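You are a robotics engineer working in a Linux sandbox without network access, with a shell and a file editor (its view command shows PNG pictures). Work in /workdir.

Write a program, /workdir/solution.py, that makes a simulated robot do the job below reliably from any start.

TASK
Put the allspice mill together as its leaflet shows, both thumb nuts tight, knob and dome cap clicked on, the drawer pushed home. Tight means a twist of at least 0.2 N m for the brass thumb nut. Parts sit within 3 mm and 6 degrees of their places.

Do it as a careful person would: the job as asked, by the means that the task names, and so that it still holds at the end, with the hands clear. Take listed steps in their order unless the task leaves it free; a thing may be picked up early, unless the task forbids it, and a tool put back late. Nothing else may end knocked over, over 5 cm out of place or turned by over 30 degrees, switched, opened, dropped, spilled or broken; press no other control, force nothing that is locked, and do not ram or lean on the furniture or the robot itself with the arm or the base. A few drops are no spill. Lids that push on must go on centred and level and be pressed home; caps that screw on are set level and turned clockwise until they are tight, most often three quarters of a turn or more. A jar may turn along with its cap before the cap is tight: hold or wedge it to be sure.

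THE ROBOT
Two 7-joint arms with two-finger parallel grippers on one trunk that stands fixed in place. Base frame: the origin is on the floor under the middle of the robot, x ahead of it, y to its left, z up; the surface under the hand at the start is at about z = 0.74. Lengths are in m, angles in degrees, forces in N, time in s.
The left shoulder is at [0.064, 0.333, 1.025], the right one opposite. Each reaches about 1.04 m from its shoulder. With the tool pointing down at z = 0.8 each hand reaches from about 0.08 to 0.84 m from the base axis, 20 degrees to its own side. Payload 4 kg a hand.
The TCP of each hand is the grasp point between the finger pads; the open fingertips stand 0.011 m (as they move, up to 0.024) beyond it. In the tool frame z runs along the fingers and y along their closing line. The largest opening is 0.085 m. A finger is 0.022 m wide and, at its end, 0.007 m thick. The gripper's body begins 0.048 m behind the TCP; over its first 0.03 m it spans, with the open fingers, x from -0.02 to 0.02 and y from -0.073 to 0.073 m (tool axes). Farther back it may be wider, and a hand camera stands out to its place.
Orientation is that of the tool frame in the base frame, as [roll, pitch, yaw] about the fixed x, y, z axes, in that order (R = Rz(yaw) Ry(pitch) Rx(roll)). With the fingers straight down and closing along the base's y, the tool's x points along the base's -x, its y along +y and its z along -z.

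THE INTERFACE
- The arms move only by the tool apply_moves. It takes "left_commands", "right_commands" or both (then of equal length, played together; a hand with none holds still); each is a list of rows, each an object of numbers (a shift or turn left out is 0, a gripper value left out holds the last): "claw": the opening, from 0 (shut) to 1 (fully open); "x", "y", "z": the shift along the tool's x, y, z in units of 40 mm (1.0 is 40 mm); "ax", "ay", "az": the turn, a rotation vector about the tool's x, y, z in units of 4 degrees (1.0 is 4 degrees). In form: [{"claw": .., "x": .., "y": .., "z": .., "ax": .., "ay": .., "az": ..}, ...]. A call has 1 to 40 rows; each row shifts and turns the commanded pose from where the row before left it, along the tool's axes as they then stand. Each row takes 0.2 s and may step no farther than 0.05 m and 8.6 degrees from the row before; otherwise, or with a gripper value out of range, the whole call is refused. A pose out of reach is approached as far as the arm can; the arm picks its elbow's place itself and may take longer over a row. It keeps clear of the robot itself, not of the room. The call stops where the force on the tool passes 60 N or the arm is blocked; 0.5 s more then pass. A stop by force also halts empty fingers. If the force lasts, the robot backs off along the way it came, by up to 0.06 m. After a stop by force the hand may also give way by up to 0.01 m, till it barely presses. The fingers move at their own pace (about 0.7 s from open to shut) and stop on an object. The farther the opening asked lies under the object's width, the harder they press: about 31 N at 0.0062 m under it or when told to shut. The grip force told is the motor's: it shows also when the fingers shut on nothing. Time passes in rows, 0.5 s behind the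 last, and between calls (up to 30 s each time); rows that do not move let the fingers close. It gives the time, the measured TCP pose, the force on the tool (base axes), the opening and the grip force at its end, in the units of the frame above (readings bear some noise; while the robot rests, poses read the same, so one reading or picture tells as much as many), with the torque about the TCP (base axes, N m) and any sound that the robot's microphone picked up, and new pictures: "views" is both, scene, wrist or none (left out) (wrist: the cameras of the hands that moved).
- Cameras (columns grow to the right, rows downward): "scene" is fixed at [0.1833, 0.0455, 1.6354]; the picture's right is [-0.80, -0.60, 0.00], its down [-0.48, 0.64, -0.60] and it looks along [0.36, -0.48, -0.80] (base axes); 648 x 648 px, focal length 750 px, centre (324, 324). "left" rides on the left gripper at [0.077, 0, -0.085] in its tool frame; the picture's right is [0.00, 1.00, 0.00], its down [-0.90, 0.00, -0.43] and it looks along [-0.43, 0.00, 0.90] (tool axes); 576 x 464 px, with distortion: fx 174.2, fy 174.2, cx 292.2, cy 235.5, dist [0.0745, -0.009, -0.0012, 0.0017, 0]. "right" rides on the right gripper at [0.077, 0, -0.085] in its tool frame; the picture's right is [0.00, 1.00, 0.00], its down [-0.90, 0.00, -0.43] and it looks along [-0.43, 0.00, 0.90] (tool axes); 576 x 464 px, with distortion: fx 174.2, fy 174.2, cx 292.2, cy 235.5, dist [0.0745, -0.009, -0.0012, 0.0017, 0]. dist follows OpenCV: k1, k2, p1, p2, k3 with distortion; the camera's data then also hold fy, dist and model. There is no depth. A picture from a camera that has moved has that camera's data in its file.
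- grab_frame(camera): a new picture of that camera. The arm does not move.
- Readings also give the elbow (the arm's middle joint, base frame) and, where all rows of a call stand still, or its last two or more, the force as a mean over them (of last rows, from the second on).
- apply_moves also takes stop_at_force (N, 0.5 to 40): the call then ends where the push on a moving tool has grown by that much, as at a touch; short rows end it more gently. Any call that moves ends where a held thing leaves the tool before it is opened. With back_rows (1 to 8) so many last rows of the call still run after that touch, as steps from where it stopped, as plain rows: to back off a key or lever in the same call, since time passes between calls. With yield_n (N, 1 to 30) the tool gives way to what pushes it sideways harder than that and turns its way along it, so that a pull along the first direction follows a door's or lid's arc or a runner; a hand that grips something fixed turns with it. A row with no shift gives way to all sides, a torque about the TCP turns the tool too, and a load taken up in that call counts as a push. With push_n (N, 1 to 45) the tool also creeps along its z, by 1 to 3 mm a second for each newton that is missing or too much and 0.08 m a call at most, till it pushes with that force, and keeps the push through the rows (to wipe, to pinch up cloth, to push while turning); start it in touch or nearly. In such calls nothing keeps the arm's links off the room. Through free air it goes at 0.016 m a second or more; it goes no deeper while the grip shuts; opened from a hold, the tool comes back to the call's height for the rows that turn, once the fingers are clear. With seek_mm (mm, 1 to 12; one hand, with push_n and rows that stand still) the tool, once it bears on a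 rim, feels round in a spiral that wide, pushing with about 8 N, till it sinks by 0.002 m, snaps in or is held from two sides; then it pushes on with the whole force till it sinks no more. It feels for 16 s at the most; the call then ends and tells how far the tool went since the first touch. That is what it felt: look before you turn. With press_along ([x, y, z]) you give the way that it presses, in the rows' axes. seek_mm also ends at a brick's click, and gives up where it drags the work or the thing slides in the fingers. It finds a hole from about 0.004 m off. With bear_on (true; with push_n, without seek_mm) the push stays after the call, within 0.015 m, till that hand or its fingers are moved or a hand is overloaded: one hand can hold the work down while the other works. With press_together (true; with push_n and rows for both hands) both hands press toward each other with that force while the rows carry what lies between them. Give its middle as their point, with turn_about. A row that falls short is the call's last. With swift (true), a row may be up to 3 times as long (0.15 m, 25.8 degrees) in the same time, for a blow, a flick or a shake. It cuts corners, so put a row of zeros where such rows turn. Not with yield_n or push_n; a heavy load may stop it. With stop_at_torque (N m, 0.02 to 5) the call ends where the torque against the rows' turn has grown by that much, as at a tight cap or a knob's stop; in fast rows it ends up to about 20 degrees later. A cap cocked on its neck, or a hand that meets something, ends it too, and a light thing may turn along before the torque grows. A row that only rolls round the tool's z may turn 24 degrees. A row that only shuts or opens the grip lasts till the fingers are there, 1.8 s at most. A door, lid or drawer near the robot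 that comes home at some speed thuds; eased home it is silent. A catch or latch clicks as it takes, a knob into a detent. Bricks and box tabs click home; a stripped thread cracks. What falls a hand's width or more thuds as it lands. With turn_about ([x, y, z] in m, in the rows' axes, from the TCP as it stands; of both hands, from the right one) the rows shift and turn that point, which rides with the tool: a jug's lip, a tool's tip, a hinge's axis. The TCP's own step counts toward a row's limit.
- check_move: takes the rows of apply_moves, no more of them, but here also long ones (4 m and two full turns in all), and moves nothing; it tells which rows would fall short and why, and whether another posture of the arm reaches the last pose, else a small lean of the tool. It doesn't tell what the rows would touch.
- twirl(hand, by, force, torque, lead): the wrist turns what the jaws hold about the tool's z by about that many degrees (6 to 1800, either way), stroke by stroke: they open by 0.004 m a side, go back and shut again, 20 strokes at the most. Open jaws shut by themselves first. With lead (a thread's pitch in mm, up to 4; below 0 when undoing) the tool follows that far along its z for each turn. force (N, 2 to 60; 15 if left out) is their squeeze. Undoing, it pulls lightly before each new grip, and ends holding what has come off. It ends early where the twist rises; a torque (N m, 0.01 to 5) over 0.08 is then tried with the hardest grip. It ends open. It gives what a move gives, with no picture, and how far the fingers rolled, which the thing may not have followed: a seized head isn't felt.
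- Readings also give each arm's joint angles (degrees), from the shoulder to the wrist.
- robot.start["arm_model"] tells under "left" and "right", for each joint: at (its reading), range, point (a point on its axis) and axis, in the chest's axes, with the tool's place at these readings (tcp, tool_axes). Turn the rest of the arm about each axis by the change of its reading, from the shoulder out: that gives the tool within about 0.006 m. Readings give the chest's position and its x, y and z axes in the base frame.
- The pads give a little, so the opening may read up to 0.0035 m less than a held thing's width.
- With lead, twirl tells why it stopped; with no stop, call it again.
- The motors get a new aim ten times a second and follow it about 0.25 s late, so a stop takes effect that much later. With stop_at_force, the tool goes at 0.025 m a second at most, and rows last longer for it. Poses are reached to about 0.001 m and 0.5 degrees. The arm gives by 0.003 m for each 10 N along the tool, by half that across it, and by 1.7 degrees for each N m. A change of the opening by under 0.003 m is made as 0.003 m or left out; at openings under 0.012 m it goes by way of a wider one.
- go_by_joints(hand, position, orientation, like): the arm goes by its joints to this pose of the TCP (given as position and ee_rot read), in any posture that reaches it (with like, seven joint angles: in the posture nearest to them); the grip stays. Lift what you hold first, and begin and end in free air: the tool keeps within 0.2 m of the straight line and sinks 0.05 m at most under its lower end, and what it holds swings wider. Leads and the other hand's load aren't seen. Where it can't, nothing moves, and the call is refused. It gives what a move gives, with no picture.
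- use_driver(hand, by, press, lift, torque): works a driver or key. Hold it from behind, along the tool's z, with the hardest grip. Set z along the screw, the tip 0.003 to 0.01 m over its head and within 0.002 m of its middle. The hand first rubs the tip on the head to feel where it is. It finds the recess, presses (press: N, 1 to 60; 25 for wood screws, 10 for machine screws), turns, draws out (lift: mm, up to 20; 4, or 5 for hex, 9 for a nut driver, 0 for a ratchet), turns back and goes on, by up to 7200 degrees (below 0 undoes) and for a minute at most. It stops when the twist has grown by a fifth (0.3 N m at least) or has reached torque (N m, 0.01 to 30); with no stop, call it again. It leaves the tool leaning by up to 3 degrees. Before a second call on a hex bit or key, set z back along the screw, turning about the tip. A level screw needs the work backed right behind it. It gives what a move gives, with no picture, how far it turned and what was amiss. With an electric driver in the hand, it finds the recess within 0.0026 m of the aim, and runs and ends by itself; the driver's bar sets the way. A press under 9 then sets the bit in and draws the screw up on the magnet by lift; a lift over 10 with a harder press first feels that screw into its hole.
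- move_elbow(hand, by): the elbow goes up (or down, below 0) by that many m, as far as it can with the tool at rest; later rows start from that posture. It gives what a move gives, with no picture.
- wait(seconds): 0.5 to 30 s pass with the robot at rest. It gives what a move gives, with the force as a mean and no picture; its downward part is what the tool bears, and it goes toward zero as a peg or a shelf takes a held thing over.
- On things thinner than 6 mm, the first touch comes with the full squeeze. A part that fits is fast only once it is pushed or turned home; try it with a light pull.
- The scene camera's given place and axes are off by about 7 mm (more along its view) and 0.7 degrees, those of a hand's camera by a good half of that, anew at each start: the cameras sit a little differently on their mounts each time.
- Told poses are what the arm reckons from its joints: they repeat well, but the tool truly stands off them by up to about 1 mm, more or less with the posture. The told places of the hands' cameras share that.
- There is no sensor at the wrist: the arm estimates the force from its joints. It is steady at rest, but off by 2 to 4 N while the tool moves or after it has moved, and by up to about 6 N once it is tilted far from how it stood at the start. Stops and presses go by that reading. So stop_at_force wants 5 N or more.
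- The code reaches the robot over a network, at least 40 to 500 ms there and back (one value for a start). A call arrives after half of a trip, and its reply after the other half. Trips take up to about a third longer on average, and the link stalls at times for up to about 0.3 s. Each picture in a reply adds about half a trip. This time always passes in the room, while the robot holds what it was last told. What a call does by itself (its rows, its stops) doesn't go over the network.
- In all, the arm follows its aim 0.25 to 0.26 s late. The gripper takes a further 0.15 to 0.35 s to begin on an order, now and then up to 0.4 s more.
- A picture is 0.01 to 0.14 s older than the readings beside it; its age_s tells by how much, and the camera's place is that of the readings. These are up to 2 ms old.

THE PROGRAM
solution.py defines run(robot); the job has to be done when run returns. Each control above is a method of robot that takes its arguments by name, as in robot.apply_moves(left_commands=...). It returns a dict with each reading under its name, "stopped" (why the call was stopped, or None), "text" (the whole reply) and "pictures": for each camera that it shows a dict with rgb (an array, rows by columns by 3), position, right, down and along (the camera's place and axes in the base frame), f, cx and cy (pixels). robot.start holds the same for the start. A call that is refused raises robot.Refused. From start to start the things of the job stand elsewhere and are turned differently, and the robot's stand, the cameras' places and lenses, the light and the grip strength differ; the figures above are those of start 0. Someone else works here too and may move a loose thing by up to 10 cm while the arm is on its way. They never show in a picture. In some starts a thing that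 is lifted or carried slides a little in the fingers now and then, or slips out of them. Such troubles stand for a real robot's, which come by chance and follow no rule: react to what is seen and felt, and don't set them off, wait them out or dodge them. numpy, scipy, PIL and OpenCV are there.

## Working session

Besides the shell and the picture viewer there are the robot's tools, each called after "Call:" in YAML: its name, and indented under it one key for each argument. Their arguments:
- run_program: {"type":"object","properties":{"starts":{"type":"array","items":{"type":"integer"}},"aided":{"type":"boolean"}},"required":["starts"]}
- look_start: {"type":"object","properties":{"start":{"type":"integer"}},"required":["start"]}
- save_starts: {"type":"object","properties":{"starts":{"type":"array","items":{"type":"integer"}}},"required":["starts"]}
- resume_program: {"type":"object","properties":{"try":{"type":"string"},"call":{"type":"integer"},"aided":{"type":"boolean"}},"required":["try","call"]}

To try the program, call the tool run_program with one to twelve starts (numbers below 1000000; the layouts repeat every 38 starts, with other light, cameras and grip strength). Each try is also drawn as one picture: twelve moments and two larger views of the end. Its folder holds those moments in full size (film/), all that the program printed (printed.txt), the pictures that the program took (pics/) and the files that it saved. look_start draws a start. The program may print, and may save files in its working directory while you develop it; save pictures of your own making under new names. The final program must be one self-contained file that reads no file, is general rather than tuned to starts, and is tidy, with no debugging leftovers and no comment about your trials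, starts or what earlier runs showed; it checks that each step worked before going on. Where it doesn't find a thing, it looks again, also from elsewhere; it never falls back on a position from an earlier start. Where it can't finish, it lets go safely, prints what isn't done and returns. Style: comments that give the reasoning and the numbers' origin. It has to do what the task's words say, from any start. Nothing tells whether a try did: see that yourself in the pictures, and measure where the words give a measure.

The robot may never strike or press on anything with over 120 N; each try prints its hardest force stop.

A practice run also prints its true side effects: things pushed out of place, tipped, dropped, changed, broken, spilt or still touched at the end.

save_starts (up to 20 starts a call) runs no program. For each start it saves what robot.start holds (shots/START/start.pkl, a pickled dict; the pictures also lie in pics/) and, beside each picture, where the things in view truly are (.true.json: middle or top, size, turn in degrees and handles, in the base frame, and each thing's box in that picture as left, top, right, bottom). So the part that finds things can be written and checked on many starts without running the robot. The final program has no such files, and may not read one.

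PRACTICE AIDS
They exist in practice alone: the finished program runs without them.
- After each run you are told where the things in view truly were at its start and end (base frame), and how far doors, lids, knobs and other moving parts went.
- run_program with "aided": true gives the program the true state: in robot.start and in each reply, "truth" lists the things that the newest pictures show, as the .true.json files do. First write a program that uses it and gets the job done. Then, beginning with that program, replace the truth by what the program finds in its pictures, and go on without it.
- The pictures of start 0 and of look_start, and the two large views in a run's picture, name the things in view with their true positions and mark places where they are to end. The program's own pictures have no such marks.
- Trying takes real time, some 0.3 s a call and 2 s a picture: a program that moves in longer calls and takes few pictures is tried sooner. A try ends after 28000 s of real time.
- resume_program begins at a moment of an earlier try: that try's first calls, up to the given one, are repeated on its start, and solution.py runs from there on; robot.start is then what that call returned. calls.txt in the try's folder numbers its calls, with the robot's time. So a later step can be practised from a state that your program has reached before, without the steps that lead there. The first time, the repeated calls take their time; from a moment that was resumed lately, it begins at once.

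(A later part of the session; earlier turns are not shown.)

```bash
cd /workdir; cat src/i_bench.py
```

```text
# ---------------------------------------------------------------------------
# What stands where, and moving about above it
# ---------------------------------------------------------------------------

LOOKOUT = 250  # above the table: the camera sees half of the bench, and the fingers clear the mill and the signs
ALOFT = 330  # above the table: even a hand that sinks by 50 mm clears the leaflet, which is 265 mm tall


class Bench:
    def __init__(self, hand):
        self.hand = hand
        self.table, self.stand, self.clutter = TABLE, None, np.zeros((0, 3))
        self.box, self.placed, self.loose = None, [], []
        self.held, self.hold = None, None  # the part in the hand, and its pose in the tool's frame
        self.sweeps = self.surveys = 0
        self.first_views = self.laid_out = None  # the pictures of the first sweep, and the parts as they stood then

    @property
    def parts(self):
        return [p for p in (self.box, *self.placed, *self.loose) if p and not p.lost]

    def shapes(self, *without):
        return [(p.shape, p.T) for p in self.parts if p not in without]

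    def obstacles(self, *without):
        return np.vstack([self.clutter] + [p.points for p in self.parts if p not in without])

    def headroom(self, poses):
        """How high the hand, with what it holds, is above whatever lies within 20 mm of it, at each of the poses."""
        def squares(points):
            return tuple(np.clip(np.int32((points[:, :2] + (500, 1400)) / 5), 0, 399).T)

        points, tops = self.obstacles(self.held), np.full((400, 400), self.table + 10)  # stereo misses lower things
        np.maximum.at(tops, squares(points), points[:, 2])
        tops = ndimage.maximum_filter(tops, 9)
        own = np.vstack([hand_points(0), hand_points(OPEN)] if self.held is None else
                        [hand_points(self.held.width), apply(self.hold, self.held.rims)])
        return np.array([np.min(points[:, 2] - tops[squares(points)]) for points in (apply(T, own) for T in poses)])

    def route(self, goal, pace, margin):
        """The corners of a way to the goal: up, across with this margin above all that stands there, and down."""
        hand = self.hand
        if apart(hand.T, goal) < 12 and abs(hand.yaw_at(goal) - hand.yaw) < 10:
            return [goal]
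        way = hand.way_to(goal, pace)
        heights = np.array([T[2, 3] for T in way])
        if self.held:
            heights[1:-1] = heights.min()
        for _ in range(3):  # a pose that is raised may have to come nearer, and so pass over other things
            way = [hand.within_reach(moved(T, (z - T[2, 3]) * UP)) for T, z in zip(way, heights)]
            needed = np.maximum(heights, ndimage.maximum_filter1d(heights + margin - self.headroom(way), 3))
            heights = np.minimum(np.maximum.accumulate(needed), np.maximum.accumulate(needed[::-1])[::-1])
        way = [moved(T, (z - T[2, 3]) * UP) for T, z in zip(way, heights)]
        return [way[0], *way, way[-1], goal]

    def travel(self, goal, width=None, look=True):
        """Go to the goal, if need be by way of a better posture. A part is carried low and at half pace."""
        hand = self.hand
        pace, margin = (25, 15) if self.held else (45, 30)
        for again in (False, True):
            arrived = hand.through(self.route(goal, pace, margin), pace, width=width, look=look)
            self.check_hold()
            if again or not (hand.flipped or hand.stopped == 'out of reach'):
                break
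            hand.unwind(self.table + ALOFT)
        if not arrived:
            raise Trouble(f'the arm stopped on its way ({hand.stopped})')

    def check_hold(self):
        """The pads give by up to 3.5 mm; a narrower opening means that the part is gone."""
        if self.held and (self.hand.width < self.held.width - 5 or 'left the tool' in str(self.hand.stopped)):
            part, self.held = self.held, None
            part.T, part.lost = self.hand.T @ self.hold, True
            raise Trouble(f'the {part.name} slipped out of the fingers')

    def cleared(self, T):
        """About this pose: higher or nearer, if things or the arm's reach ask for it."""
        for _ in range(3):
            T = self.hand.within_reach(moved(T, max(15 - self.headroom([T])[0], 0) * UP))
        return T

    def look_from(self, T):
        self.travel(self.cleared(T), None if self.held else OPEN)
        return self.hand.view()

    def look_round(self, place, height, backs=(10, 50, -25, -60)):
        """Three pictures of a place, with the camera to three sides of it.

        The hand stands back by the first of `backs`, unless another lets it come lower or see past the mill."""
        middle, around_it = self.hand.middle_yaw(pose(place)), place + Block(*[around(10)] * 3).corners()

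        def stand(turn):
            poses = [self.cleared(tool_pose(place + height * UP, middle + turn) @ flat(back)) for back in backs]
            costs = [T[2, 3] + 200 * hidden(around_it, (T @ TOLD_MOUNT)[:3, 3], self.shapes()).mean() for T in poses]
            return poses[np.argmin(costs + np.abs(np.subtract(backs, backs[0])) / 2)]

        return [self.look_from(stand(turn)) for turn in ((-100, 0, 100) if self.hand.yaw < middle else (100, 0, -100))]

    def sweep(self, yaw=90):
        """Pictures of the whole bench, about 90 mm apart: along a near line, and back along an arc at full reach.

        A last line leads past the next kit's sign, whose top can't be seen from the first, nor edge-on from the arc."""
        height, stops, self.sweeps = TABLE + LOOKOUT, [], self.sweeps + 1
        if self.sweeps > 16:
            raise RuntimeError('looking for the parts again and again has led nowhere')
        for y in np.linspace(-90, -720, 8):
            stops.append(tool_pose((420, y, height), yaw))
        for bearing in np.linspace(-30, 26, 8):
            stops.append(tool_pose(apply(flat(*self.hand.shoulder[:2], height, bearing), (655, 0, 0)), yaw + bearing))
        for y in np.linspace(-130, 140, 4):
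            stops.append(tool_pose((570, y, height), yaw))
        return [self.look_from(T) for T in stops]

    def survey(self):
        """Find the box, the loose parts and whatever else stands about.

        Every other time the camera is on the hand's other side, so that it sees what was hidden before."""
        views = self.sweep(270 if self.surveys % 2 else 90)
        self.surveys += 1
        self.first_views = self.first_views or list(views)
        if not self.box:
            self.use_mount(mount_of(finger_sight(views)[1]), views)
        self.clutter = relief(views, self.table)
        if self.placed:
            self.find_mill(views)
        else:
            self.find_box(views)
        plan, self.loose = Plan(views), [part for part in self.loose if not part.lost]
        found = [(merit, name, T) for name in LOOKS if self.lacks(name) for merit, T in sightings(plan, name, self.table)]
        known = len(self.loose)
        for _, name, T in sorted(found, key=lambda f: -f[0]):  # where two parts claim a thing, the surer one gets it
            if self.lacks(name) and self.is_free(T):
                self.loose.append(Part(name, lug_turn(views, T) if name == 'burr' else T))
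        self.clutter = relief(views, self.table, [p.points for p in self.parts])
        self.find_stand()
        if self.laid_out is None:
            self.laid_out = [copy.copy(p) for p in self.parts]
        else:  # from afar, a part that has fallen on its head looks upright
            for part in self.loose[known:]:
                part.lost = not self.examine(part, part.T)

    def find_stand(self):
        """Stereo misses much of the stand, so the two parts on it have to tell where it is."""
        bridge, spindle = (next((p for p in self.loose if p.name == name), None) for name in ('bridge', 'spindle'))
        if self.stand is None and bridge and spindle:
            self.stand = max(bridge.T, bridge.T @ flat(yaw=180), key=lambda T: (inv(T) @ spindle.T)[1, 3])
        if self.stand is not None:
            board = np.insert(grid((78, 6), (50, 5)) + STAND.middle[:2], 2, STAND.spans[2][1], axis=1)
            self.clutter = np.vstack([self.clutter, apply(self.stand, board)])

    def lacks(self, name):
        return sum(p.name == name for p in self.parts) < 1 + (name == 'nut')

    def find_box(self, views):
        """Find the bare box, and measure the camera's mount on it. Adds three near pictures to the views."""
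        boxes = sightings(Plan(views), 'box', self.table)
        if not boxes:
            raise Trouble("the mill's box wasn't found")
        B = boxes[0][1]
        close = self.look_round(B[:3, 3], 185, (10,))
        B = fit_upright(best_outlines(close, SHAPES['box'], B), B, 5, 2)[0]
        B = max(B, B @ flat(yaw=180), key=lambda T: opening_mark(views + close, T))
        mount, B = calibrate(views + close, close + [o.view for o in best_outlines(views, SHAPES['box'], B)], B)
        views += close
        self.use_mount(mount, views)
        self.table, self.box = B[2, 3], Part('box', B)

    def find_mill(self, views):
        """Find the box with the parts on it: where it was, unless it matches clearly better elsewhere."""
        def fitted(B, bonus=0.0):
            on_it = [(p.shape, B @ inv(self.box.T) @ p.T) for p in self.placed]
            B, merit = fit_upright(best_outlines(views, SHAPES['box'], B, on_it), B, 5, 4)
            return merit + bonus, B

        others = [max(T, T @ flat(yaw=180), key=lambda B: opening_mark(views, B))
                  for _, T in Plan(views).candidates(SHAPES['box'], self.table, LOOKS['box'].levels, 180, 3)]
        self.shift_mill(max(fitted(self.box.T, 0.1), *map(fitted, others), key=lambda m: m[0])[1])

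    def shift_mill(self, B):
        change = B @ inv(self.box.T)
        for part in (self.box, *self.placed):
            part.T = change @ part.T

    def use_mount(self, mount, views):
        self.hand.mount = mount
        for view in (*views, *self.first_views):
            view.mount = mount

    def is_free(self, T, *without):
        """Whether no known part takes up this place."""
        return all(p.shape.distance(apply(inv(p.T), T[:3, 3] + 3 * UP)) > 3 and apart(p.T, T) > 12
                   for p in self.parts if p not in without)

    def spot(self, part, view):
        """Measure a part's place in a near picture; tells whether it is still there."""
        merit, T = recognise([view], part.name, part.T, 9)
        if merit < LOOKS[part.name].least:
            return False
        T = recognise([view], part.name, T, 1)[1]
        part.T = part.home = lug_turn([view], T) if part.name == 'burr' else T
        return True

    def floors(self, place, reach):
        """The heights on which something may lie that is within reach of a place: the table, the stand, the mill."""
        tops = [(self.stand, STAND), (self.box.T, SHAPES['box'].solids[2])]
        tops += [(p.T, Block(around(66), around(26), (0, p.shape.height))) for p in self.placed if p.name == 'bridge']
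        return [self.table] + [T[2, 3] + top.spans[2][1] for T, top in tops if T is not None
                               and Block(*top.spans[:2], around(1e4)).distance(apply(inv(T), (*place, 0))) < reach]

    def examine(self, part, T):
        """Look from three sides at a part that lies at about T, and find how it lies. Tells whether it is there."""
        place, known, long = apply(T, part.shape.middle), self.shapes(part), part.name in LONG
        views = self.look_round(place, norm(part.rims - part.shape.middle).max() + 40)
        floors, foot = self.floors(place[:2], 10 + 50 * long), apply(T, part.rims)[:, 2].min()
        if foot > self.table + 50 and np.abs(np.subtract(floors, foot)).min() > 3:  # in its seat
            floors.append(foot)
        merit, T = locate([without_known(view, known) for view in views], part.name, place[:2], floors, 16 + 8 * long, known)
        mill = [p for p in (self.box, *self.placed) if p.name != part.name]
        if merit < 0.3 or not self.is_free(T @ pose(part.shape.middle), part, *mill):
            return False
        if lean_of(T) < 4:
            T = flat(*T[:3, 3], yaw_of(T))
            T = lug_turn(views, T) if part.name == 'burr' else T
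        part.T = part.home = T
        return True

    def leads(self, part):
        """Poses in which a lost part may lie, the likeliest first: among the things that weren't there at the first sweep."""
        known = self.shapes()
        taken = [old.points for old in self.laid_out if all(apart(old.T, p.T) > 1.5 for p in self.parts)]
        views = [without_known(without_old(view, first, self.table, taken), known)
                 for view, first in zip(self.sweep(), self.first_views)]
        size = max(part.shape.radius, part.shape.height / 2) * (0.6 if part.name in LONG else 1)
        places, middle = new_things(views, BENCH, self.table + 12, size, 5), self.box.T[:2, 3]
        for floor in self.floors(middle, 0)[1:]:
            places += new_things(views, np.add.outer(middle, around(90)), floor + 12, size, 2)
        found = [locate(views, part.name, place, self.floors(place, size + 20), size / 2 + 8, known) for place in places]
        return [T for merit, T in sorted(found, key=lambda f: -f[0])[:3] if merit > 0.1]

    def search(self, part, goal):
        """Find a part that has fallen or been moved. If it fell above its goal, it may have dropped into it."""
        if part is self.box:
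            raise Astray("the box isn't where it was")
        if not (apart(part.T, goal) < 40 and self.examine(part, goal) or any(self.examine(part, T) for T in self.leads(part))):
            raise Astray(f"the {part.name} isn't to be found")
        part.lost = False

    def open_places(self, part, keep_off=()):
        """Places among the laid-out parts, well within reach, where a part can be set down: the openest and nearest first."""
        points = np.vstack([self.obstacles(part), *keep_off])[:, :2]
        area = cv2.convexHull(np.float32([p.T[:2, 3] for p in self.laid_out]))
        places = [p for p in part.T[:2, 3] + grid((600, 25), (600, 25))
                  if cv2.pointPolygonTest(area, p.tolist(), True) > -40
                  and self.hand.spare(tool_pose((*p, self.table + 100), 0)) > 40]
        return sorted(places, key=lambda p: norm(p - part.T[:2, 3]) / 20 - min(norm(points - p).min(), part.shape.radius + 60))
```

Call:
run_program:
  starts: [20,21,23,24,27,28,32,33,34,35,36,37]
  aided: true

```text
start 20: the program ran to its end; ended at 809 s after 241 calls; force stops 0; side effects: none; picture: runs/028_start20/film.png
truly, at the start (base frame, m): walnut mill box middle [0.625, -0.391, 0.806], turned -84.0 degrees; ring burr middle [0.583, -0.579, 0.75], turned 177.0 degrees; burr spindle middle [0.715, -0.2, 0.804], turned -90.0 degrees; copper hopper middle [0.468, -0.316, 0.763], turned -44.0 degrees; iron bridge middle [0.66, -0.165, 0.767], turned -90.0 degrees; brass bush middle [0.608, -0.153, 0.75], turned -168.0 degrees; red grind ring middle [0.652, -0.594, 0.747], turned -89.0 degrees; steel crank middle [0.357, -0.433, 0.749], turned -161.0 degrees; catch drawer middle [0.519, -0.193, 0.76], turned -119.0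 degrees; brass thumb nut middle [0.688, -0.694, 0.747], turned -25.0 degrees; brass thumb nut middle [0.629, -0.509, 0.747], turned 46.0 degrees; black dome cap middle [0.687, -0.513, 0.749], turned -72.0 degrees; walnut crank knob middle [0.464, -0.403, 0.754], turned -127.0 degrees; cork stopper middle [0.482, 0.013, 0.752], turned -90.0 degrees; cork stopper middle [0.482, -0.049, 0.752], turned -90.0 degrees; cork stopper middle [0.482, 0.075, 0.752], turned -90.0 degrees
truly, at the end (base frame, m):

start 21: the program ran to its end; ended at 601 s after 180 calls; force stops 0; side effects: none; picture: runs/028_start21/film.png
truly, at the start (base frame, m): walnut mill box middle [0.501, -0.355, 0.806], turned -9.0 degrees; ring burr middle [0.663, -0.448, 0.75], turned -46.0 degrees; burr spindle middle [0.729, -0.134, 0.804], turned -97.0 degrees; copper hopper middle [0.395, -0.201, 0.763], turned 55.0 degrees; iron bridge middle [0.678, -0.092, 0.767], turned -97.0 degrees; brass bush middle [0.69, -0.215, 0.75], turned 12.0 degrees; red grind ring middle [0.691, -0.53, 0.747], turned -142.0 degrees; steel crank middle [0.439, -0.564, 0.749], turned 140.0 degrees; catch drawer middle [0.704, -0.32, 0.76], turned 61.0 degrees; brass thumb nut middle [0.566, -0.238, 0.747], turned 89.0 degrees; brass thumb nut middle [0.553, -0.49, 0.747], turned -108.0 degrees; black dome cap middle [0.745, -0.241, 0.749], turned 39.0 degrees; walnut crank knob middle [0.842, -0.488, 0.754], turned -60.0 degrees; cork stopper middle [0.532, 0.001, 0.752], turned -90.0 degrees; cork stopper middle [0.532, 0.063, 0.752], turned -90.0 degrees; price sign middle [0.61, 0.065, 0.763], turned -90.0 degrees
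truly, at the end (base frame, m): walnut mill box middle [0.501, -0.355, 0.806], turned -9.0 degrees; ring burr middle [0.637, -0.497, 0.76], turned 104.0 degrees; burr spindle middle [0.443, -0.142, 0.748], turned -94.0 degrees; copper hopper middle [0.445, -0.223, 0.763], turned 56.0 degrees; iron bridge middle [0.678, -0.092, 0.767], turned -97.0 degrees; brass bush middle [0.515, -0.215, 0.749], turned -75.0 degrees; red grind ring middle [0.7, -0.575, 0.747], turned -102.0 degrees; steel crank middle [0.413, -0.652, 0.749], turned -180.0 degrees; catch drawer middle [0.699, -0.379, 0.76], turned 23.0 degrees; brass thumb nut middle [0.609, -0.24, 0.747], turned 175.0 degrees; brass thumb nut middle [0.546, -0.515, 0.747], turned -156.0 degrees; black dome cap middle [0.57, -0.141, 0.749], turned 81.0 degrees; walnut crank knob middle [0.616, -0.589, 0.752], turned 65.0 degrees; lemongrass stalk middle [0.547, 0.449, 0.787], turned -90.0 degrees; top rail middle [0.547, 0.275, 0.746], turned -88.0 degrees; cork stopper middle [0.532, 0.125, 0.752], turned -90.0 degrees

start 23: the program ran to its end; ended at 593 s after 175 calls; force stops 0; side effects: none; picture: runs/028_start23/film.png
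truly, at the start (base frame, m): walnut mill box middle [0.643, -0.36, 0.806], turned -95.0 degrees; ring burr middle [0.444, -0.511, 0.75], turned 26.0 degrees; burr spindle middle [0.699, -0.179, 0.804], turned -87.0 degrees; copper hopper middle [0.52, -0.166, 0.763], turned -156.0 degrees; iron bridge middle [0.642, -0.147, 0.767], turned -87.0 degrees; brass bush middle [0.618, -0.252, 0.75], turned 123.0 degrees; red grind ring middle [0.524, -0.461, 0.747], turned -164.0 degrees; steel crank middle [0.429, -0.599, 0.749], turned -61.0 degrees; catch drawer middle [0.462, -0.309, 0.76], turned -99.0 degrees; brass thumb nut middle [0.662, -0.501, 0.747], turned -4.0 degrees; brass thumb nut middle [0.627, -0.573, 0.747], turned 73.0 degrees; black dome cap middle [0.566, -0.549, 0.749], turned 88.0 degrees; walnut crank knob middle [0.531, -0.389, 0.754], turned 26.0 degrees; cork stopper middle [0.482, 0.013, 0.752], turned -90.0 degrees; cork stopper middle [0.482, -0.049, 0.752], turned -90.0 degrees; cork stopper middle [0.482, 0.075, 0.752], turned -90.0 degrees
truly, at the end (base frame, m): walnut mill box middle [0.643, -0.36, 0.806], turned -95.0 degrees; ring burr middle [0.513, -0.604, 0.75], turned 139.0 degrees; burr spindle middle [0.548, -0.446, 0.748], turned -125.0 degrees; copper hopper middle [0.479, -0.103, 0.763], turned -158.0 degrees; iron bridge middle [0.642, -0.147, 0.767], turned -87.0 degrees; brass bush middle [0.396, -0.518, 0.75], turned -93.0 degrees; red grind ring middle [0.313, -0.501, 0.747], turned -160.0 degrees; steel crank middle [0.466, -0.556, 0.749], turned 52.0 degrees; catch drawer middle [0.51, -0.283, 0.76], turned -106.0 degrees; brass thumb nut middle [0.639, -0.509, 0.753], turned 103.0 degrees; brass thumb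 nut middle [0.653, -0.597, 0.753], turned -114.0 degrees; black dome cap middle [0.564, -0.526, 0.749], turned -140.0 degrees; walnut crank knob middle [0.43, -0.414, 0.752], turned -102.0 degrees; lemongrass stalk middle [0.497, 0.399, 0.787], turned -90.0 degrees; top rail middle [0.497, 0.225, 0.746], turned -88.0 degrees; cork stopper middle [0.482, -0.049, 0.752], turned -90.0 degrees

start 24: the program ran to its end; ended at 554 s after 158 calls; force stops 0; side effects: none; picture: runs/028_start24/film.png
truly, at the start (base frame, m): walnut mill box middle [0.436, -0.238, 0.806], turned 38.0 degrees; ring burr middle [0.596, -0.555, 0.75], turned -4.0 degrees; burr spindle middle [0.765, -0.25, 0.804], turned -90.0 degrees; copper hopper middle [0.637, -0.142, 0.763], turned 178.0 degrees; iron bridge middle [0.71, -0.215, 0.767], turned -90.0 degrees; brass bush middle [0.921, -0.168, 0.75], turned 86.0 degrees; red grind ring middle [0.408, -0.454, 0.747], turned -98.0 degrees; steel crank middle [0.616, -0.652, 0.749], turned 90.0 degrees; catch drawer middle [0.562, -0.466, 0.76], turned 76.0 degrees; brass thumb nut middle [0.797, -0.702, 0.747], turned -102.0 degrees; brass thumb nut middle [0.669, -0.431, 0.747], turned -152.0 degrees; black dome cap middle [0.664, -0.559, 0.749], turned -103.0 degrees; walnut crank knob middle [0.755, -0.519, 0.754], turned -165.0 degrees; cork stopper middle [0.532, -0.099, 0.752], turned -90.0 degrees; cork stopper middle [0.532, -0.037, 0.752], turned -90.0 degrees; cork stopper middle [0.532, 0.025, 0.752], turned -90.0 degrees
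truly, at the end (base frame, m): walnut mill box middle [0.436, -0.238, 0.806], turned 38.0 degrees; ring burr middle [0.56, -0.556, 0.75], turned 17.0 degrees; burr spindle middle [0.602, -0.388, 0.748], turned -2.0 degrees; copper hopper middle [0.722, -0.378, 0.763], turned -14.0 degrees; iron bridge middle [0.71, -0.214, 0.767], turned -90.0 degrees; brass bush middle [0.921, -0.168, 0.75], turned 86.0 degrees; red grind ring middle [0.304, -0.561, 0.747], turned -140.0 degrees; steel crank middle [0.617, -0.759, 0.749], turned -95.0 degrees; catch drawer middle [0.458, -0.394, 0.76], turned 71.0 degrees; brass thumb nut middle [0.448, -0.549, 0.753], turned -119.0 degrees; brass thumb nut middle [0.655, -0.349, 0.747], turned -138.0 degrees; black dome cap middle [0.664, -0.485, 0.749], turned 76.0 degrees; walnut crank knob middle [0.681, -0.571, 0.752], turned -111.0 degrees; lemongrass stalk middle [0.547, 0.349, 0.787], turned -90.0 degrees; cork stopper middle [0.532, -0.099, 0.752], turned -90.0 degrees; top rail middle [0.547, 0.175, 0.746], turned -88.0 degrees

start 27: the program ran to its end; ended at 650 s after 188 calls; force stops 0; side effects: none; picture: runs/028_start27/film.png
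truly, at the start (base frame, m): walnut mill box middle [0.7, -0.409, 0.806], turned -100.0 degrees; ring burr middle [0.736, -0.554, 0.75], turned -138.0 degrees; burr spindle middle [0.73, -0.248, 0.804], turned -80.0 degrees; copper hopper middle [0.437, -0.248, 0.763], turned -172.0 degrees; iron bridge middle [0.67, -0.223, 0.767], turned -80.0 degrees; brass bush middle [0.893, -0.15, 0.75], turned 32.0 degrees; red grind ring middle [0.555, -0.527, 0.747], turned 37.0 degrees; steel crank middle [0.514, -0.622, 0.749], turned -44.0 degrees; catch drawer middle [0.547, -0.265, 0.76], turned -27.0 degrees; brass thumb nut middle [0.671, -0.628, 0.747], turned 87.0 degrees; brass thumb nut middle [0.539, -0.475, 0.747], turned -1.0 degrees; black dome cap middle [0.716, -0.69, 0.749], turned -125.0 degrees; walnut crank knob middle [0.674, -0.55, 0.754], turned -13.0 degrees; red grinder crank middle [0.141, -0.675, 0.754], turned 90.0 degrees; cork stopper middle [0.532, -0.037, 0.752], turned -90.0 degrees; cork stopper middle [0.532, 0.025, 0.752], turned -90.0 degrees
truly, at the end (base frame, m): walnut mill box middle [0.7, -0.409, 0.806], turned -100.0 degrees; ring burr middle [0.453, -0.226, 0.75], turned 87.0 degrees; burr spindle middle [0.335, -0.307, 0.748], turned -82.0 degrees; copper hopper middle [0.456, -0.362, 0.763], turned 175.0 degrees; iron bridge middle [0.67, -0.223, 0.767], turned -80.0 degrees; brass bush middle [0.441, -0.479, 0.75], turned 70.0 degrees; red grind ring middle [0.691, -0.517, 0.747], turned 167.0 degrees; steel crank middle [0.513, -0.662, 0.749], turned -21.0 degrees; catch drawer middle [0.608, -0.223, 0.773], turned -102.0 degrees; brass thumb nut middle [0.644, -0.657, 0.753], turned -118.0 degrees; brass thumb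 nut middle [0.533, -0.479, 0.747], turned 146.0 degrees; black dome cap middle [0.59, -0.592, 0.749], turned 64.0 degrees; walnut crank knob middle [0.491, -0.561, 0.752], turned -117.0 degrees; lemongrass stalk middle [0.547, 0.349, 0.787], turned -90.0 degrees; cork stopper middle [0.532, -0.099, 0.752], turned -90.0 degrees; spindle stand middle [0.696, -0.219, 0.751], turned -80.0 degrees

start 28: the program ran to its end; ended at 576 s after 175 calls; force stops 0; side effects: none; picture: runs/028_start28/film.png
truly, at the start (base frame, m): walnut mill box middle [0.657, -0.347, 0.806], turned -98.0 degrees; ring burr middle [0.522, -0.474, 0.75], turned -176.0 degrees; burr spindle middle [0.71, -0.162, 0.804], turned -90.0 degrees; copper hopper middle [0.495, -0.179, 0.763], turned 153.0 degrees; iron bridge middle [0.654, -0.127, 0.767], turned -90.0 degrees; brass bush middle [0.573, -0.08, 0.75], turned -81.0 degrees; red grind ring middle [0.595, -0.638, 0.747], turned -113.0 degrees; steel crank middle [0.637, -0.502, 0.749], turned 157.0 degrees; catch drawer middle [0.493, -0.278, 0.76], turned -99.0 degrees; brass thumb nut middle [0.653, -0.575, 0.747], turned -78.0 degrees; brass thumb nut middle [0.559, -0.536, 0.747], turned -100.0 degrees; black dome cap middle [0.593, -0.581, 0.749], turned -124.0 degrees; walnut crank knob middle [0.421, -0.427, 0.754], turned 53.0 degrees; rack upright middle [0.627, 0.037, 0.782], turned -90.0 degrees; cork stopper middle [0.482, 0.001, 0.752], turned -90.0 degrees; header sign middle [0.701, 0.065, 0.83], turned -90.0 degrees
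truly, at the end (base frame, m):

start 32: the program ran to its end; ended at 663 s after 189 calls; force stops 0; side effects: none; picture: runs/028_start32/film.png
truly, at the start (base frame, m): walnut mill box middle [0.753, -0.359, 0.806], turned -87.0 degrees; ring burr middle [0.698, -0.676, 0.75], turned 54.0 degrees; burr spindle middle [0.812, -0.205, 0.804], turned -89.0 degrees; copper hopper middle [0.656, -0.102, 0.763], turned 101.0 degrees; iron bridge middle [0.756, -0.171, 0.767], turned -89.0 degrees; brass bush middle [0.514, -0.209, 0.75], turned 95.0 degrees; red grind ring middle [0.565, -0.45, 0.747], turned -98.0 degrees; steel crank middle [0.649, -0.213, 0.749], turned 38.0 degrees; catch drawer middle [0.521, -0.343, 0.76], turned 131.0 degrees; brass thumb nut middle [0.486, -0.538, 0.747], turned -134.0 degrees; brass thumb nut middle [0.615, -0.33, 0.747], turned -98.0 degrees; black dome cap middle [0.691, -0.559, 0.749], turned -156.0 degrees; walnut crank knob middle [0.786, -0.51, 0.754], turned -74.0 degrees; cork stopper middle [0.582, -0.049, 0.752], turned -90.0 degrees; cork stopper middle [0.582, 0.013, 0.752], turned -90.0 degrees; price sign middle [0.66, 0.015, 0.763], turned -90.0 degrees
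truly, at the end (base frame, m): walnut mill box middle [0.718, -0.358, 0.806], turned -87.0 degrees; ring burr middle [0.589, -0.623, 0.76], turned -116.0 degrees; burr spindle middle [0.689, -0.239, 0.748], turned -139.0 degrees; copper hopper middle [0.536, -0.262, 0.769], turned -41.0 degrees; iron bridge middle [0.756, -0.171, 0.767], turned -89.0 degrees; brass bush middle [0.555, -0.157, 0.75], turned -175.0 degrees; red grind ring middle [0.507, -0.516, 0.747], turned -146.0 degrees; steel crank middle [0.664, -0.644, 0.749], turned 25.0 degrees; catch drawer middle [0.557, -0.396, 0.76], turned 100.0 degrees; brass thumb nut middle [0.529, -0.613, 0.747], turned -165.0 degrees; brass thumb nut middle [0.614, -0.33, 0.747], turned -107.0 degrees; black dome cap middle [0.693, -0.531, 0.749], turned -109.0 degrees; walnut crank knob middle [0.612, -0.531, 0.752], turned 70.0 degrees; lemongrass stalk middle [0.597, 0.399, 0.787], turned -90.0 degrees; cork stopper middle [0.582, -0.049, 0.752], turned -90.0 degrees

start 33: the program ran to its end; ended at 687 s after 196 calls; force stops 0; side effects: none; picture: runs/028_start33/film.png
truly, at the start (base frame, m): walnut mill box middle [0.446, -0.431, 0.806], turned 105.0 degrees; ring burr middle [0.739, -0.392, 0.75], turned -46.0 degrees; burr spindle middle [0.753, -0.132, 0.804], turned -92.0 degrees; copper hopper middle [0.586, -0.302, 0.763], turned -2.0 degrees; iron bridge middle [0.699, -0.095, 0.767], turned -92.0 degrees; brass bush middle [0.776, -0.222, 0.75], turned -12.0 degrees; red grind ring middle [0.673, -0.233, 0.747], turned -90.0 degrees; steel crank middle [0.638, -0.582, 0.749], turned 161.0 degrees; catch drawer middle [0.49, -0.113, 0.76], turned 99.0 degrees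; brass thumb nut middle [0.703, -0.463, 0.747], turned 28.0 degrees; brass thumb nut middle [0.734, -0.31, 0.747], turned -168.0 degrees; black dome cap middle [0.624, -0.419, 0.749], turned -171.0 degrees; walnut crank knob middle [0.653, -0.301, 0.754], turned -81.0 degrees; square column middle [0.162, -0.677, 0.78], turned -180.0 degrees; cork stopper middle [0.532, 0.001, 0.752], turned -90.0 degrees; rack upright middle [0.677, 0.037, 0.782], turned -90.0 degrees
truly, at the end (base frame, m): walnut mill box middle [0.446, -0.431, 0.806], turned 105.0 degrees; ring burr middle [0.712, -0.363, 0.76], turned -63.0 degrees; burr spindle middle [0.512, -0.156, 0.748], turned -18.0 degrees; copper hopper middle [0.661, -0.257, 0.769], turned 102.0 degrees; iron bridge middle [0.699, -0.095, 0.767], turned -92.0 degrees; brass bush middle [0.56, -0.314, 0.75], turned 18.0 degrees; red grind ring middle [0.585, -0.225, 0.747], turned -57.0 degrees; steel crank middle [0.67, -0.619, 0.749], turned -140.0 degrees; catch drawer middle [0.621, -0.131, 0.76], turned 76.0 degrees; brass thumb nut middle [0.703, -0.465, 0.753], turned 78.0 degrees; brass thumb nut middle [0.434, -0.286, 0.753], turned -142.0 degrees; black dome cap middle [0.622, -0.495, 0.749], turned -165.0 degrees; walnut crank knob middle [0.629, -0.375, 0.752], turned 56.0 degrees; lemongrass stalk middle [0.547, 0.449, 0.787], turned -90.0 degrees; top rail middle [0.547, 0.275, 0.746], turned -88.0 degrees; cork stopper middle [0.532, 0.125, 0.752], turned -90.0 degrees

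start 34: the program ran to its end; ended at 593 s after 174 calls; force stops 0; side effects: none; picture: runs/028_start34/film.png
truly, at the start (base frame, m): walnut mill box middle [0.652, -0.36, 0.806], turned -90.0 degrees; ring burr middle [0.383, -0.582, 0.75], turned -93.0 degrees; burr spindle middle [0.715, -0.2, 0.804], turned -90.0 degrees; copper hopper middle [0.465, -0.189, 0.763], turned -38.0 degrees; iron bridge middle [0.66, -0.165, 0.767], turned -90.0 degrees; brass bush middle [0.551, -0.264, 0.75], turned 124.0 degrees; red grind ring middle [0.6, -0.653, 0.747], turned 60.0 degrees; steel crank middle [0.806, -0.566, 0.749], turned -166.0 degrees; catch drawer middle [0.485, -0.456, 0.76], turned 143.0 degrees; brass thumb nut middle [0.373, -0.65, 0.747], turned -82.0 degrees; brass thumb nut middle [0.707, -0.704, 0.747], turned 19.0 degrees; black dome cap middle [0.454, -0.556, 0.749], turned 8.0 degrees; walnut crank knob middle [0.613, -0.462, 0.754], turned -85.0 degrees; cork stopper middle [0.482, -0.049, 0.752], turned -90.0 degrees; cork stopper middle [0.482, 0.013, 0.752], turned -90.0 degrees; price sign middle [0.56, 0.015, 0.763], turned -90.0 degrees
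truly, at the end (base frame, m):

start 35: the program ran to its end; ended at 698 s after 191 calls; force stops 0; side effects: none; picture: runs/028_start35/film.png
truly, at the start (base frame, m): walnut mill box middle [0.602, -0.319, 0.806], turned -95.0 degrees; ring burr middle [0.664, -0.577, 0.75], turned -2.0 degrees; burr spindle middle [0.708, -0.125, 0.804], turned -91.0 degrees; copper hopper middle [0.559, -0.098, 0.763], turned -148.0 degrees; iron bridge middle [0.653, -0.089, 0.767], turned -91.0 degrees; brass bush middle [0.418, -0.048, 0.75], turned -135.0 degrees; red grind ring middle [0.404, -0.389, 0.747], turned 73.0 degrees; steel crank middle [0.515, -0.517, 0.749], turned -176.0 degrees; catch drawer middle [0.426, -0.167, 0.76], turned 102.0 degrees; brass thumb nut middle [0.869, -0.553, 0.747], turned -27.0 degrees; brass thumb nut middle [0.417, -0.585, 0.747], turned -148.0 degrees; black dome cap middle [0.433, -0.535, 0.749], turned 142.0 degrees; walnut crank knob middle [0.631, -0.438, 0.754], turned -167.0 degrees; cork stopper middle [0.482, 0.001, 0.752], turned -90.0 degrees; cork stopper middle [0.482, 0.063, 0.752], turned -90.0 degrees; cork stopper middle [0.482, 0.125, 0.752], turned -90.0 degrees
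truly, at the end (base frame, m):

start 36: the program ran to its end; ended at 667 s after 180 calls; force stops 0; side effects: none; picture: runs/028_start36/film.png
truly, at the start (base frame, m): walnut mill box middle [0.661, -0.46, 0.806], turned -89.0 degrees; ring burr middle [0.466, -0.615, 0.75], turned -31.0 degrees; burr spindle middle [0.665, -0.292, 0.804], turned -66.0 degrees; copper hopper middle [0.417, -0.292, 0.763], turned 148.0 degrees; iron bridge middle [0.601, -0.282, 0.767], turned -66.0 degrees; brass bush middle [0.422, -0.179, 0.75], turned 31.0 degrees; red grind ring middle [0.644, -0.588, 0.747], turned 123.0 degrees; steel crank middle [0.533, -0.444, 0.749], turned -80.0 degrees; catch drawer middle [0.449, -0.499, 0.76], turned -18.0 degrees; brass thumb nut middle [0.548, -0.679, 0.747], turned -113.0 degrees; brass thumb nut middle [0.556, -0.835, 0.747], turned -100.0 degrees; black dome cap middle [0.425, -0.706, 0.749], turned 26.0 degrees; walnut crank knob middle [0.721, -0.725, 0.754], turned 0.0 degrees; header sign middle [0.701, -0.085, 0.83], turned -90.0 degrees; rack upright middle [0.627, -0.057, 0.782], turned -90.0 degrees; rack upright middle [0.627, -0.113, 0.782], turned -90.0 degrees
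truly, at the end (base frame, m): walnut mill box middle [0.661, -0.46, 0.806], turned -89.0 degrees; ring burr middle [0.464, -0.794, 0.76], turned -138.0 degrees; burr spindle middle [0.452, -0.433, 0.748], turned -74.0 degrees; copper hopper middle [0.449, -0.184, 0.769], turned 0.0 degrees; iron bridge middle [0.601, -0.282, 0.767], turned -66.0 degrees; brass bush middle [0.393, -0.168, 0.75], turned -167.0 degrees; red grind ring middle [0.689, -0.591, 0.747], turned -148.0 degrees; steel crank middle [0.463, -0.382, 0.749], turned 164.0 degrees; catch drawer middle [0.516, -0.497, 0.76], turned 68.0 degrees; brass thumb nut middle [0.601, -0.729, 0.753], turned 54.0 degrees; brass thumb nut middle [0.507, -0.714, 0.753], turned -130.0 degrees; black dome cap middle [0.429, -0.706, 0.749], turned -166.0 degrees; walnut crank knob middle [0.559, -0.718, 0.752], turned 52.0 degrees; lemongrass stalk middle [0.497, 0.299, 0.787], turned -90.0 degrees; cork stopper middle [0.479, -0.146, 0.752], turned -97.0 degrees; spindle stand middle [0.625, -0.271, 0.751], turned -66.0 degrees

start 37: the program ran to its end; ended at 576 s after 158 calls; force stops 0; side effects: none; picture: runs/028_start37/film.png
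truly, at the start (base frame, m): walnut mill box middle [0.705, -0.336, 0.806], turned -95.0 degrees; ring burr middle [0.451, -0.629, 0.75], turned 2.0 degrees; burr spindle middle [0.738, -0.198, 0.804], turned -89.0 degrees; copper hopper middle [0.447, -0.339, 0.763], turned 127.0 degrees; iron bridge middle [0.682, -0.164, 0.767], turned -89.0 degrees; brass bush middle [0.898, -0.119, 0.75], turned -81.0 degrees; red grind ring middle [0.708, -0.634, 0.747], turned 9.0 degrees; steel crank middle [0.548, -0.251, 0.749], turned 41.0 degrees; catch drawer middle [0.422, -0.206, 0.76], turned 93.0 degrees; brass thumb nut middle [0.667, -0.486, 0.747], turned 31.0 degrees; brass thumb nut middle [0.537, -0.449, 0.747], turned 82.0 degrees; black dome cap middle [0.524, -0.544, 0.749], turned -80.0 degrees; walnut crank knob middle [0.529, -0.393, 0.754], turned -136.0 degrees; cork stopper middle [0.532, -0.049, 0.752], turned -90.0 degrees; cork stopper middle [0.532, 0.013, 0.752], turned -90.0 degrees; cork stopper middle [0.532, 0.075, 0.752], turned -90.0 degrees
truly, at the end (base frame, m): walnut mill box middle [0.705, -0.336, 0.806], turned -95.0 degrees; ring burr middle [0.678, -0.575, 0.76], turned 68.0 degrees; burr spindle middle [0.561, -0.111, 0.748], turned 14.0 degrees; copper hopper middle [0.385, -0.338, 0.763], turned 112.0 degrees; iron bridge middle [0.682, -0.164, 0.767], turned -89.0 degrees; brass bush middle [0.423, -0.317, 0.75], turned -87.0 degrees; red grind ring middle [0.427, -0.572, 0.747], turned 47.0 degrees; steel crank middle [0.411, -0.484, 0.747], turned -177.0 degrees; catch drawer middle [0.36, -0.181, 0.76], turned 105.0 degrees; brass thumb nut middle [0.667, -0.488, 0.753], turned 77.0 degrees; brass thumb nut middle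 [0.533, -0.469, 0.747], turned -10.0 degrees; black dome cap middle [0.575, -0.594, 0.749], turned -117.0 degrees; walnut crank knob middle [0.505, -0.368, 0.752], turned 145.0 degrees; lemongrass stalk middle [0.547, 0.399, 0.787], turned -90.0 degrees; top rail middle [0.547, 0.225, 0.746], turned -88.0 degrees; cork stopper middle [0.528, -0.037, 0.753], turned -107.0 degrees
```

```bash
cd /workdir; for s in 20 21 23 24 27 28 32 33 34 35 36 37; do echo "== $s"; grep -aE "EXPECT|FAILED|Error|TROUBLE" runs/028_start$s/log.txt | cut -c1-175 | sed 's/mid \[[^]]*\]//g; s/yaw -\?[0-9]*//g'; done | head -170
```

```text
== 20
292 EXPECT bush  lean 90 axis -119  GOT  lean 89 axis -118  true tilt 90
327 EXPECT bush  lean 175 axis -117  GOT  lean 180 axis 0  true tilt 180
363 EXPECT nut  lean 91 axis 149  GOT  lean 91 axis 151  true tilt 90
420 EXPECT knob  lean 90 axis -129  GOT  lean 89 axis -129  true tilt 90
454 EXPECT nut  lean 90 axis -177  GOT  lean 90 axis -177  true tilt 90
505 EXPECT nut  lean 180 axis 3  GOT  lean 180 axis 0  true tilt 179
634 EXPECT cap  lean 90 axis -23  GOT  lean 90 axis -23  true tilt 0
674 EXPECT burr  lean 91 axis 158  GOT  lean 91 axis 158  true tilt 0
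== 21
115 EXPECT cap  lean 90 axis 171  GOT  lean 90 axis 170  true tilt 90
131 TROUBLE the hopper wasn't gripped
131 FAILED hopper the hopper wasn't gripped
229 EXPECT knob  lean 90 axis 156  GOT  lean 87 axis 157  true tilt 85
316 EXPECT nut  lean 90 axis 160  GOT  lean 91 axis 160  true tilt 90
351 EXPECT nut  lean 171 axis 160  GOT  lean 0 axis 0  true tilt 180
470 EXPECT nut  lean 90 axis -170  GOT  lean 88 axis -169  true tilt 90
505 EXPECT nut  lean 178 axis -169  GOT  lean 180 axis 0  true tilt 180
560 EXPECT bush  lean 85 axis 15  GOT  lean 89 axis 15  true tilt 90
596 EXPECT burr  lean 90 axis -166  GOT  lean 90 axis 15  true tilt 90
== 23
117 EXPECT nut  lean 90 axis 156  GOT  lean 91 axis 158  true tilt 90
174 EXPECT knob  lean 90 axis -12  GOT  lean 89 axis -12  true tilt 90
257 EXPECT burr  lean 90 axis 150  GOT  lean 90 axis -31  true tilt 90
291 EXPECT burr  lean 170 axis -179  GOT  lean 180 axis 0  true tilt 180
361 EXPECT nut  lean 90 axis -166  GOT  lean 89 axis -166  true tilt 90
402 EXPECT bush  lean 85 axis 90  GOT  lean 90 axis 89  true tilt 90
436 EXPECT bush  lean 175 axis -32  GOT  lean 180 axis 0  true tilt 180
474 EXPECT cap  lean 90 axis 129  GOT  lean 90 axis 131  true tilt 90
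588 TROUBLE the hopper wasn't gripped
588 FAILED hopper the hopper wasn't gripped
== 24
233 TROUBLE the nut wasn't gripped
233 FAILED nut the nut wasn't gripped
293 EXPECT burr  lean 91 axis 157  GOT  lean 89 axis -23  true tilt 90
328 EXPECT burr  lean 171 axis 154  GOT  lean 180 axis 0  true tilt 180
368 EXPECT cap  lean 91 axis 166  GOT  lean 91 axis 167  true tilt 90
458 EXPECT nut  lean 90 axis -29  GOT  lean 90 axis -29  true tilt 90
515 EXPECT knob  lean 90 axis 160  GOT  lean 91 axis 159  true tilt 90
== 27
359 EXPECT nut  lean 90 axis -166  GOT  lean 90 axis -167  true tilt 90
412 EXPECT nut  lean 170 axis -166  GOT  lean 0 axis 0  true tilt 180
448 EXPECT cap  lean 90 axis 154  GOT  lean 91 axis 154  true tilt 90
482 EXPECT knob  lean 90 axis -27  GOT  lean 90 axis -27  true tilt 90
520 EXPECT bush  lean 90 axis -20  GOT  lean 91 axis -20  true tilt 90
555 EXPECT nut  lean 90 axis 152  GOT  lean 91 axis 152  true tilt 90
612 EXPECT burr  lean 85 axis 45  GOT  lean 90 axis 43  true tilt 90
646 EXPECT burr  lean 175 axis 136  GOT  lean 180 axis 0  true tilt 180
== 28
94 TROUBLE the crank slipped out of the fingers
94 FAILED crank the crank slipped out of the fingers
131 EXPECT knob  lean 90 axis 106  GOT  lean 91 axis 106  true tilt 90
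171 EXPECT cap  lean 90 axis 165  GOT  lean 91 axis 163  true tilt 90
208 EXPECT bush  lean 90 axis 178  GOT  lean 89 axis 179  true tilt 90
243 EXPECT bush  lean 175 axis 144  GOT  lean 180 axis 0  true tilt 180
318 EXPECT burr  lean 90 axis -125  GOT  lean 90 axis -125  true tilt 90
357 EXPECT burr  lean 180 axis -75  GOT  lean 180 axis 0  true tilt 179
385 TROUBLE the nut wasn't gripped
385 FAILED nut the nut wasn't gripped
476 EXPECT nut  lean 90 axis -172  GOT  lean 89 axis -171  true tilt 0
== 32
195 EXPECT cap  lean 91 axis 163  GOT  lean 92 axis 162  true tilt 90
271 EXPECT knob  lean 90 axis 160  GOT  lean 87 axis 161  true tilt 85
286 TROUBLE the nut slipped out of the fingers
286 FAILED nut the nut slipped out of the fingers
450 EXPECT nut  lean 90 axis 180  GOT  lean 88 axis 180  true tilt 90
486 EXPECT nut  lean 174 axis 179  GOT  lean 180 axis 0  true tilt 180
544 EXPECT bush  lean 90 axis 169  GOT  lean 90 axis 169  true tilt 90
579 EXPECT bush  lean 175 axis 165  GOT  lean 180 axis 0  true tilt 180
657 EXPECT burr  lean 90 axis 154  GOT  lean 89 axis -30  true tilt 90
== 33
122 EXPECT nut  lean 90 axis 128  GOT  lean 90 axis 129  true tilt 90
161 EXPECT cap  lean 90 axis 104  GOT  lean 88 axis 104  true tilt 88
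240 EXPECT burr  lean 90 axis -153  GOT  lean 91 axis -154  true tilt 90
485 EXPECT bush  lean 85 axis 151  GOT  lean 89 axis 152  true tilt 90
522 EXPECT bush  lean 179 axis 137  GOT  lean 180 axis 0  true tilt 180
599 EXPECT knob  lean 90 axis 146  GOT  lean 90 axis 146  true tilt 90
682 EXPECT nut  lean 90 axis 169  GOT  lean 91 axis 169  true tilt 90
== 34
177 EXPECT cap  lean 90 axis 177  GOT  lean 87 axis 179  true tilt 90
191 TROUBLE the ring slipped out of the fingers
191 FAILED ring the ring slipped out of the fingers
231 EXPECT burr  lean 91 axis 138  GOT  lean 90 axis -43  true tilt 90
267 EXPECT burr  lean 171 axis 143  GOT  lean 180 axis 0  true tilt 180
304 EXPECT bush  lean 90 axis -114  GOT  lean 89 axis -114  true tilt 90
342 EXPECT bush  lean 180 axis -115  GOT  lean 180 axis 0  true tilt 179
450 EXPECT nut  lean 91 axis 149  GOT  lean 91 axis 149  true tilt 0
509 TROUBLE the crank wasn't gripped
509 FAILED crank the crank wasn't gripped
550 EXPECT nut  lean 91 axis 152  GOT  lean 91 axis 152  true tilt 0
588 EXPECT knob  lean 90 axis 163  GOT  lean 90 axis 163  true tilt 0
== 35
121 EXPECT nut  lean 90 axis -88  GOT  lean 90 axis -89  true tilt 90
179 EXPECT nut  lean 180 axis 173  GOT  lean 0 axis 0  true tilt 180
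239 EXPECT knob  lean 90 axis -163  GOT  lean 90 axis -163  true tilt 90
276 EXPECT burr  lean 91 axis 158  GOT  lean 91 axis -21  true tilt 90
311 EXPECT cap  lean 90 axis -149  GOT  lean 86 axis -149  true tilt 90
349 EXPECT nut  lean 90 axis -155  GOT  lean 90 axis -154  true tilt 90
386 EXPECT nut  lean 180 axis -135  GOT  lean 180 axis 0  true tilt 180
446 EXPECT bush  lean 90 axis 161  GOT  lean 90 axis 161  true tilt 0
== 36
119 EXPECT nut  lean 91 axis 144  GOT  lean 91 axis 146  true tilt 90
199 EXPECT knob  lean 90 axis 148  GOT  lean 91 axis 148  true tilt 90
257 EXPECT bush  lean 90 axis 145  GOT  lean 90 axis 145  true tilt 90
293 EXPECT bush  lean 180 axis 103  GOT  lean 180 axis 0  true tilt 180
491 EXPECT burr  lean 90 axis 132  GOT  lean 90 axis -47  true tilt 90
548 EXPECT nut  lean 90 axis 140  GOT  lean 90 axis 141  true tilt 90
661 EXPECT cap  lean 90 axis 104  GOT  lean 91 axis 104  true tilt 90
== 37
104 TROUBLE the hopper slipped out of the fingers
104 FAILED hopper the hopper slipped out of the fingers
143 EXPECT nut  lean 90 axis 166  GOT  lean 90 axis 167  true tilt 90
224 EXPECT knob  lean 90 axis -125  GOT  lean 91 axis -125  true tilt 90
263 EXPECT cap  lean 90 axis 153  GOT  lean 91 axis 153  true tilt 90
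342 EXPECT bush  lean 91 axis 3  GOT  lean 89 axis 4  true tilt 90
436 EXPECT burr  lean 90 axis 158  GOT  lean 88 axis -18  true tilt 90
495 EXPECT nut  lean 90 axis 137  GOT  lean 90 axis 137  true tilt 90
533 EXPECT nut  lean 180 axis 126  GOT  lean 0 axis 0  true tilt 180
```

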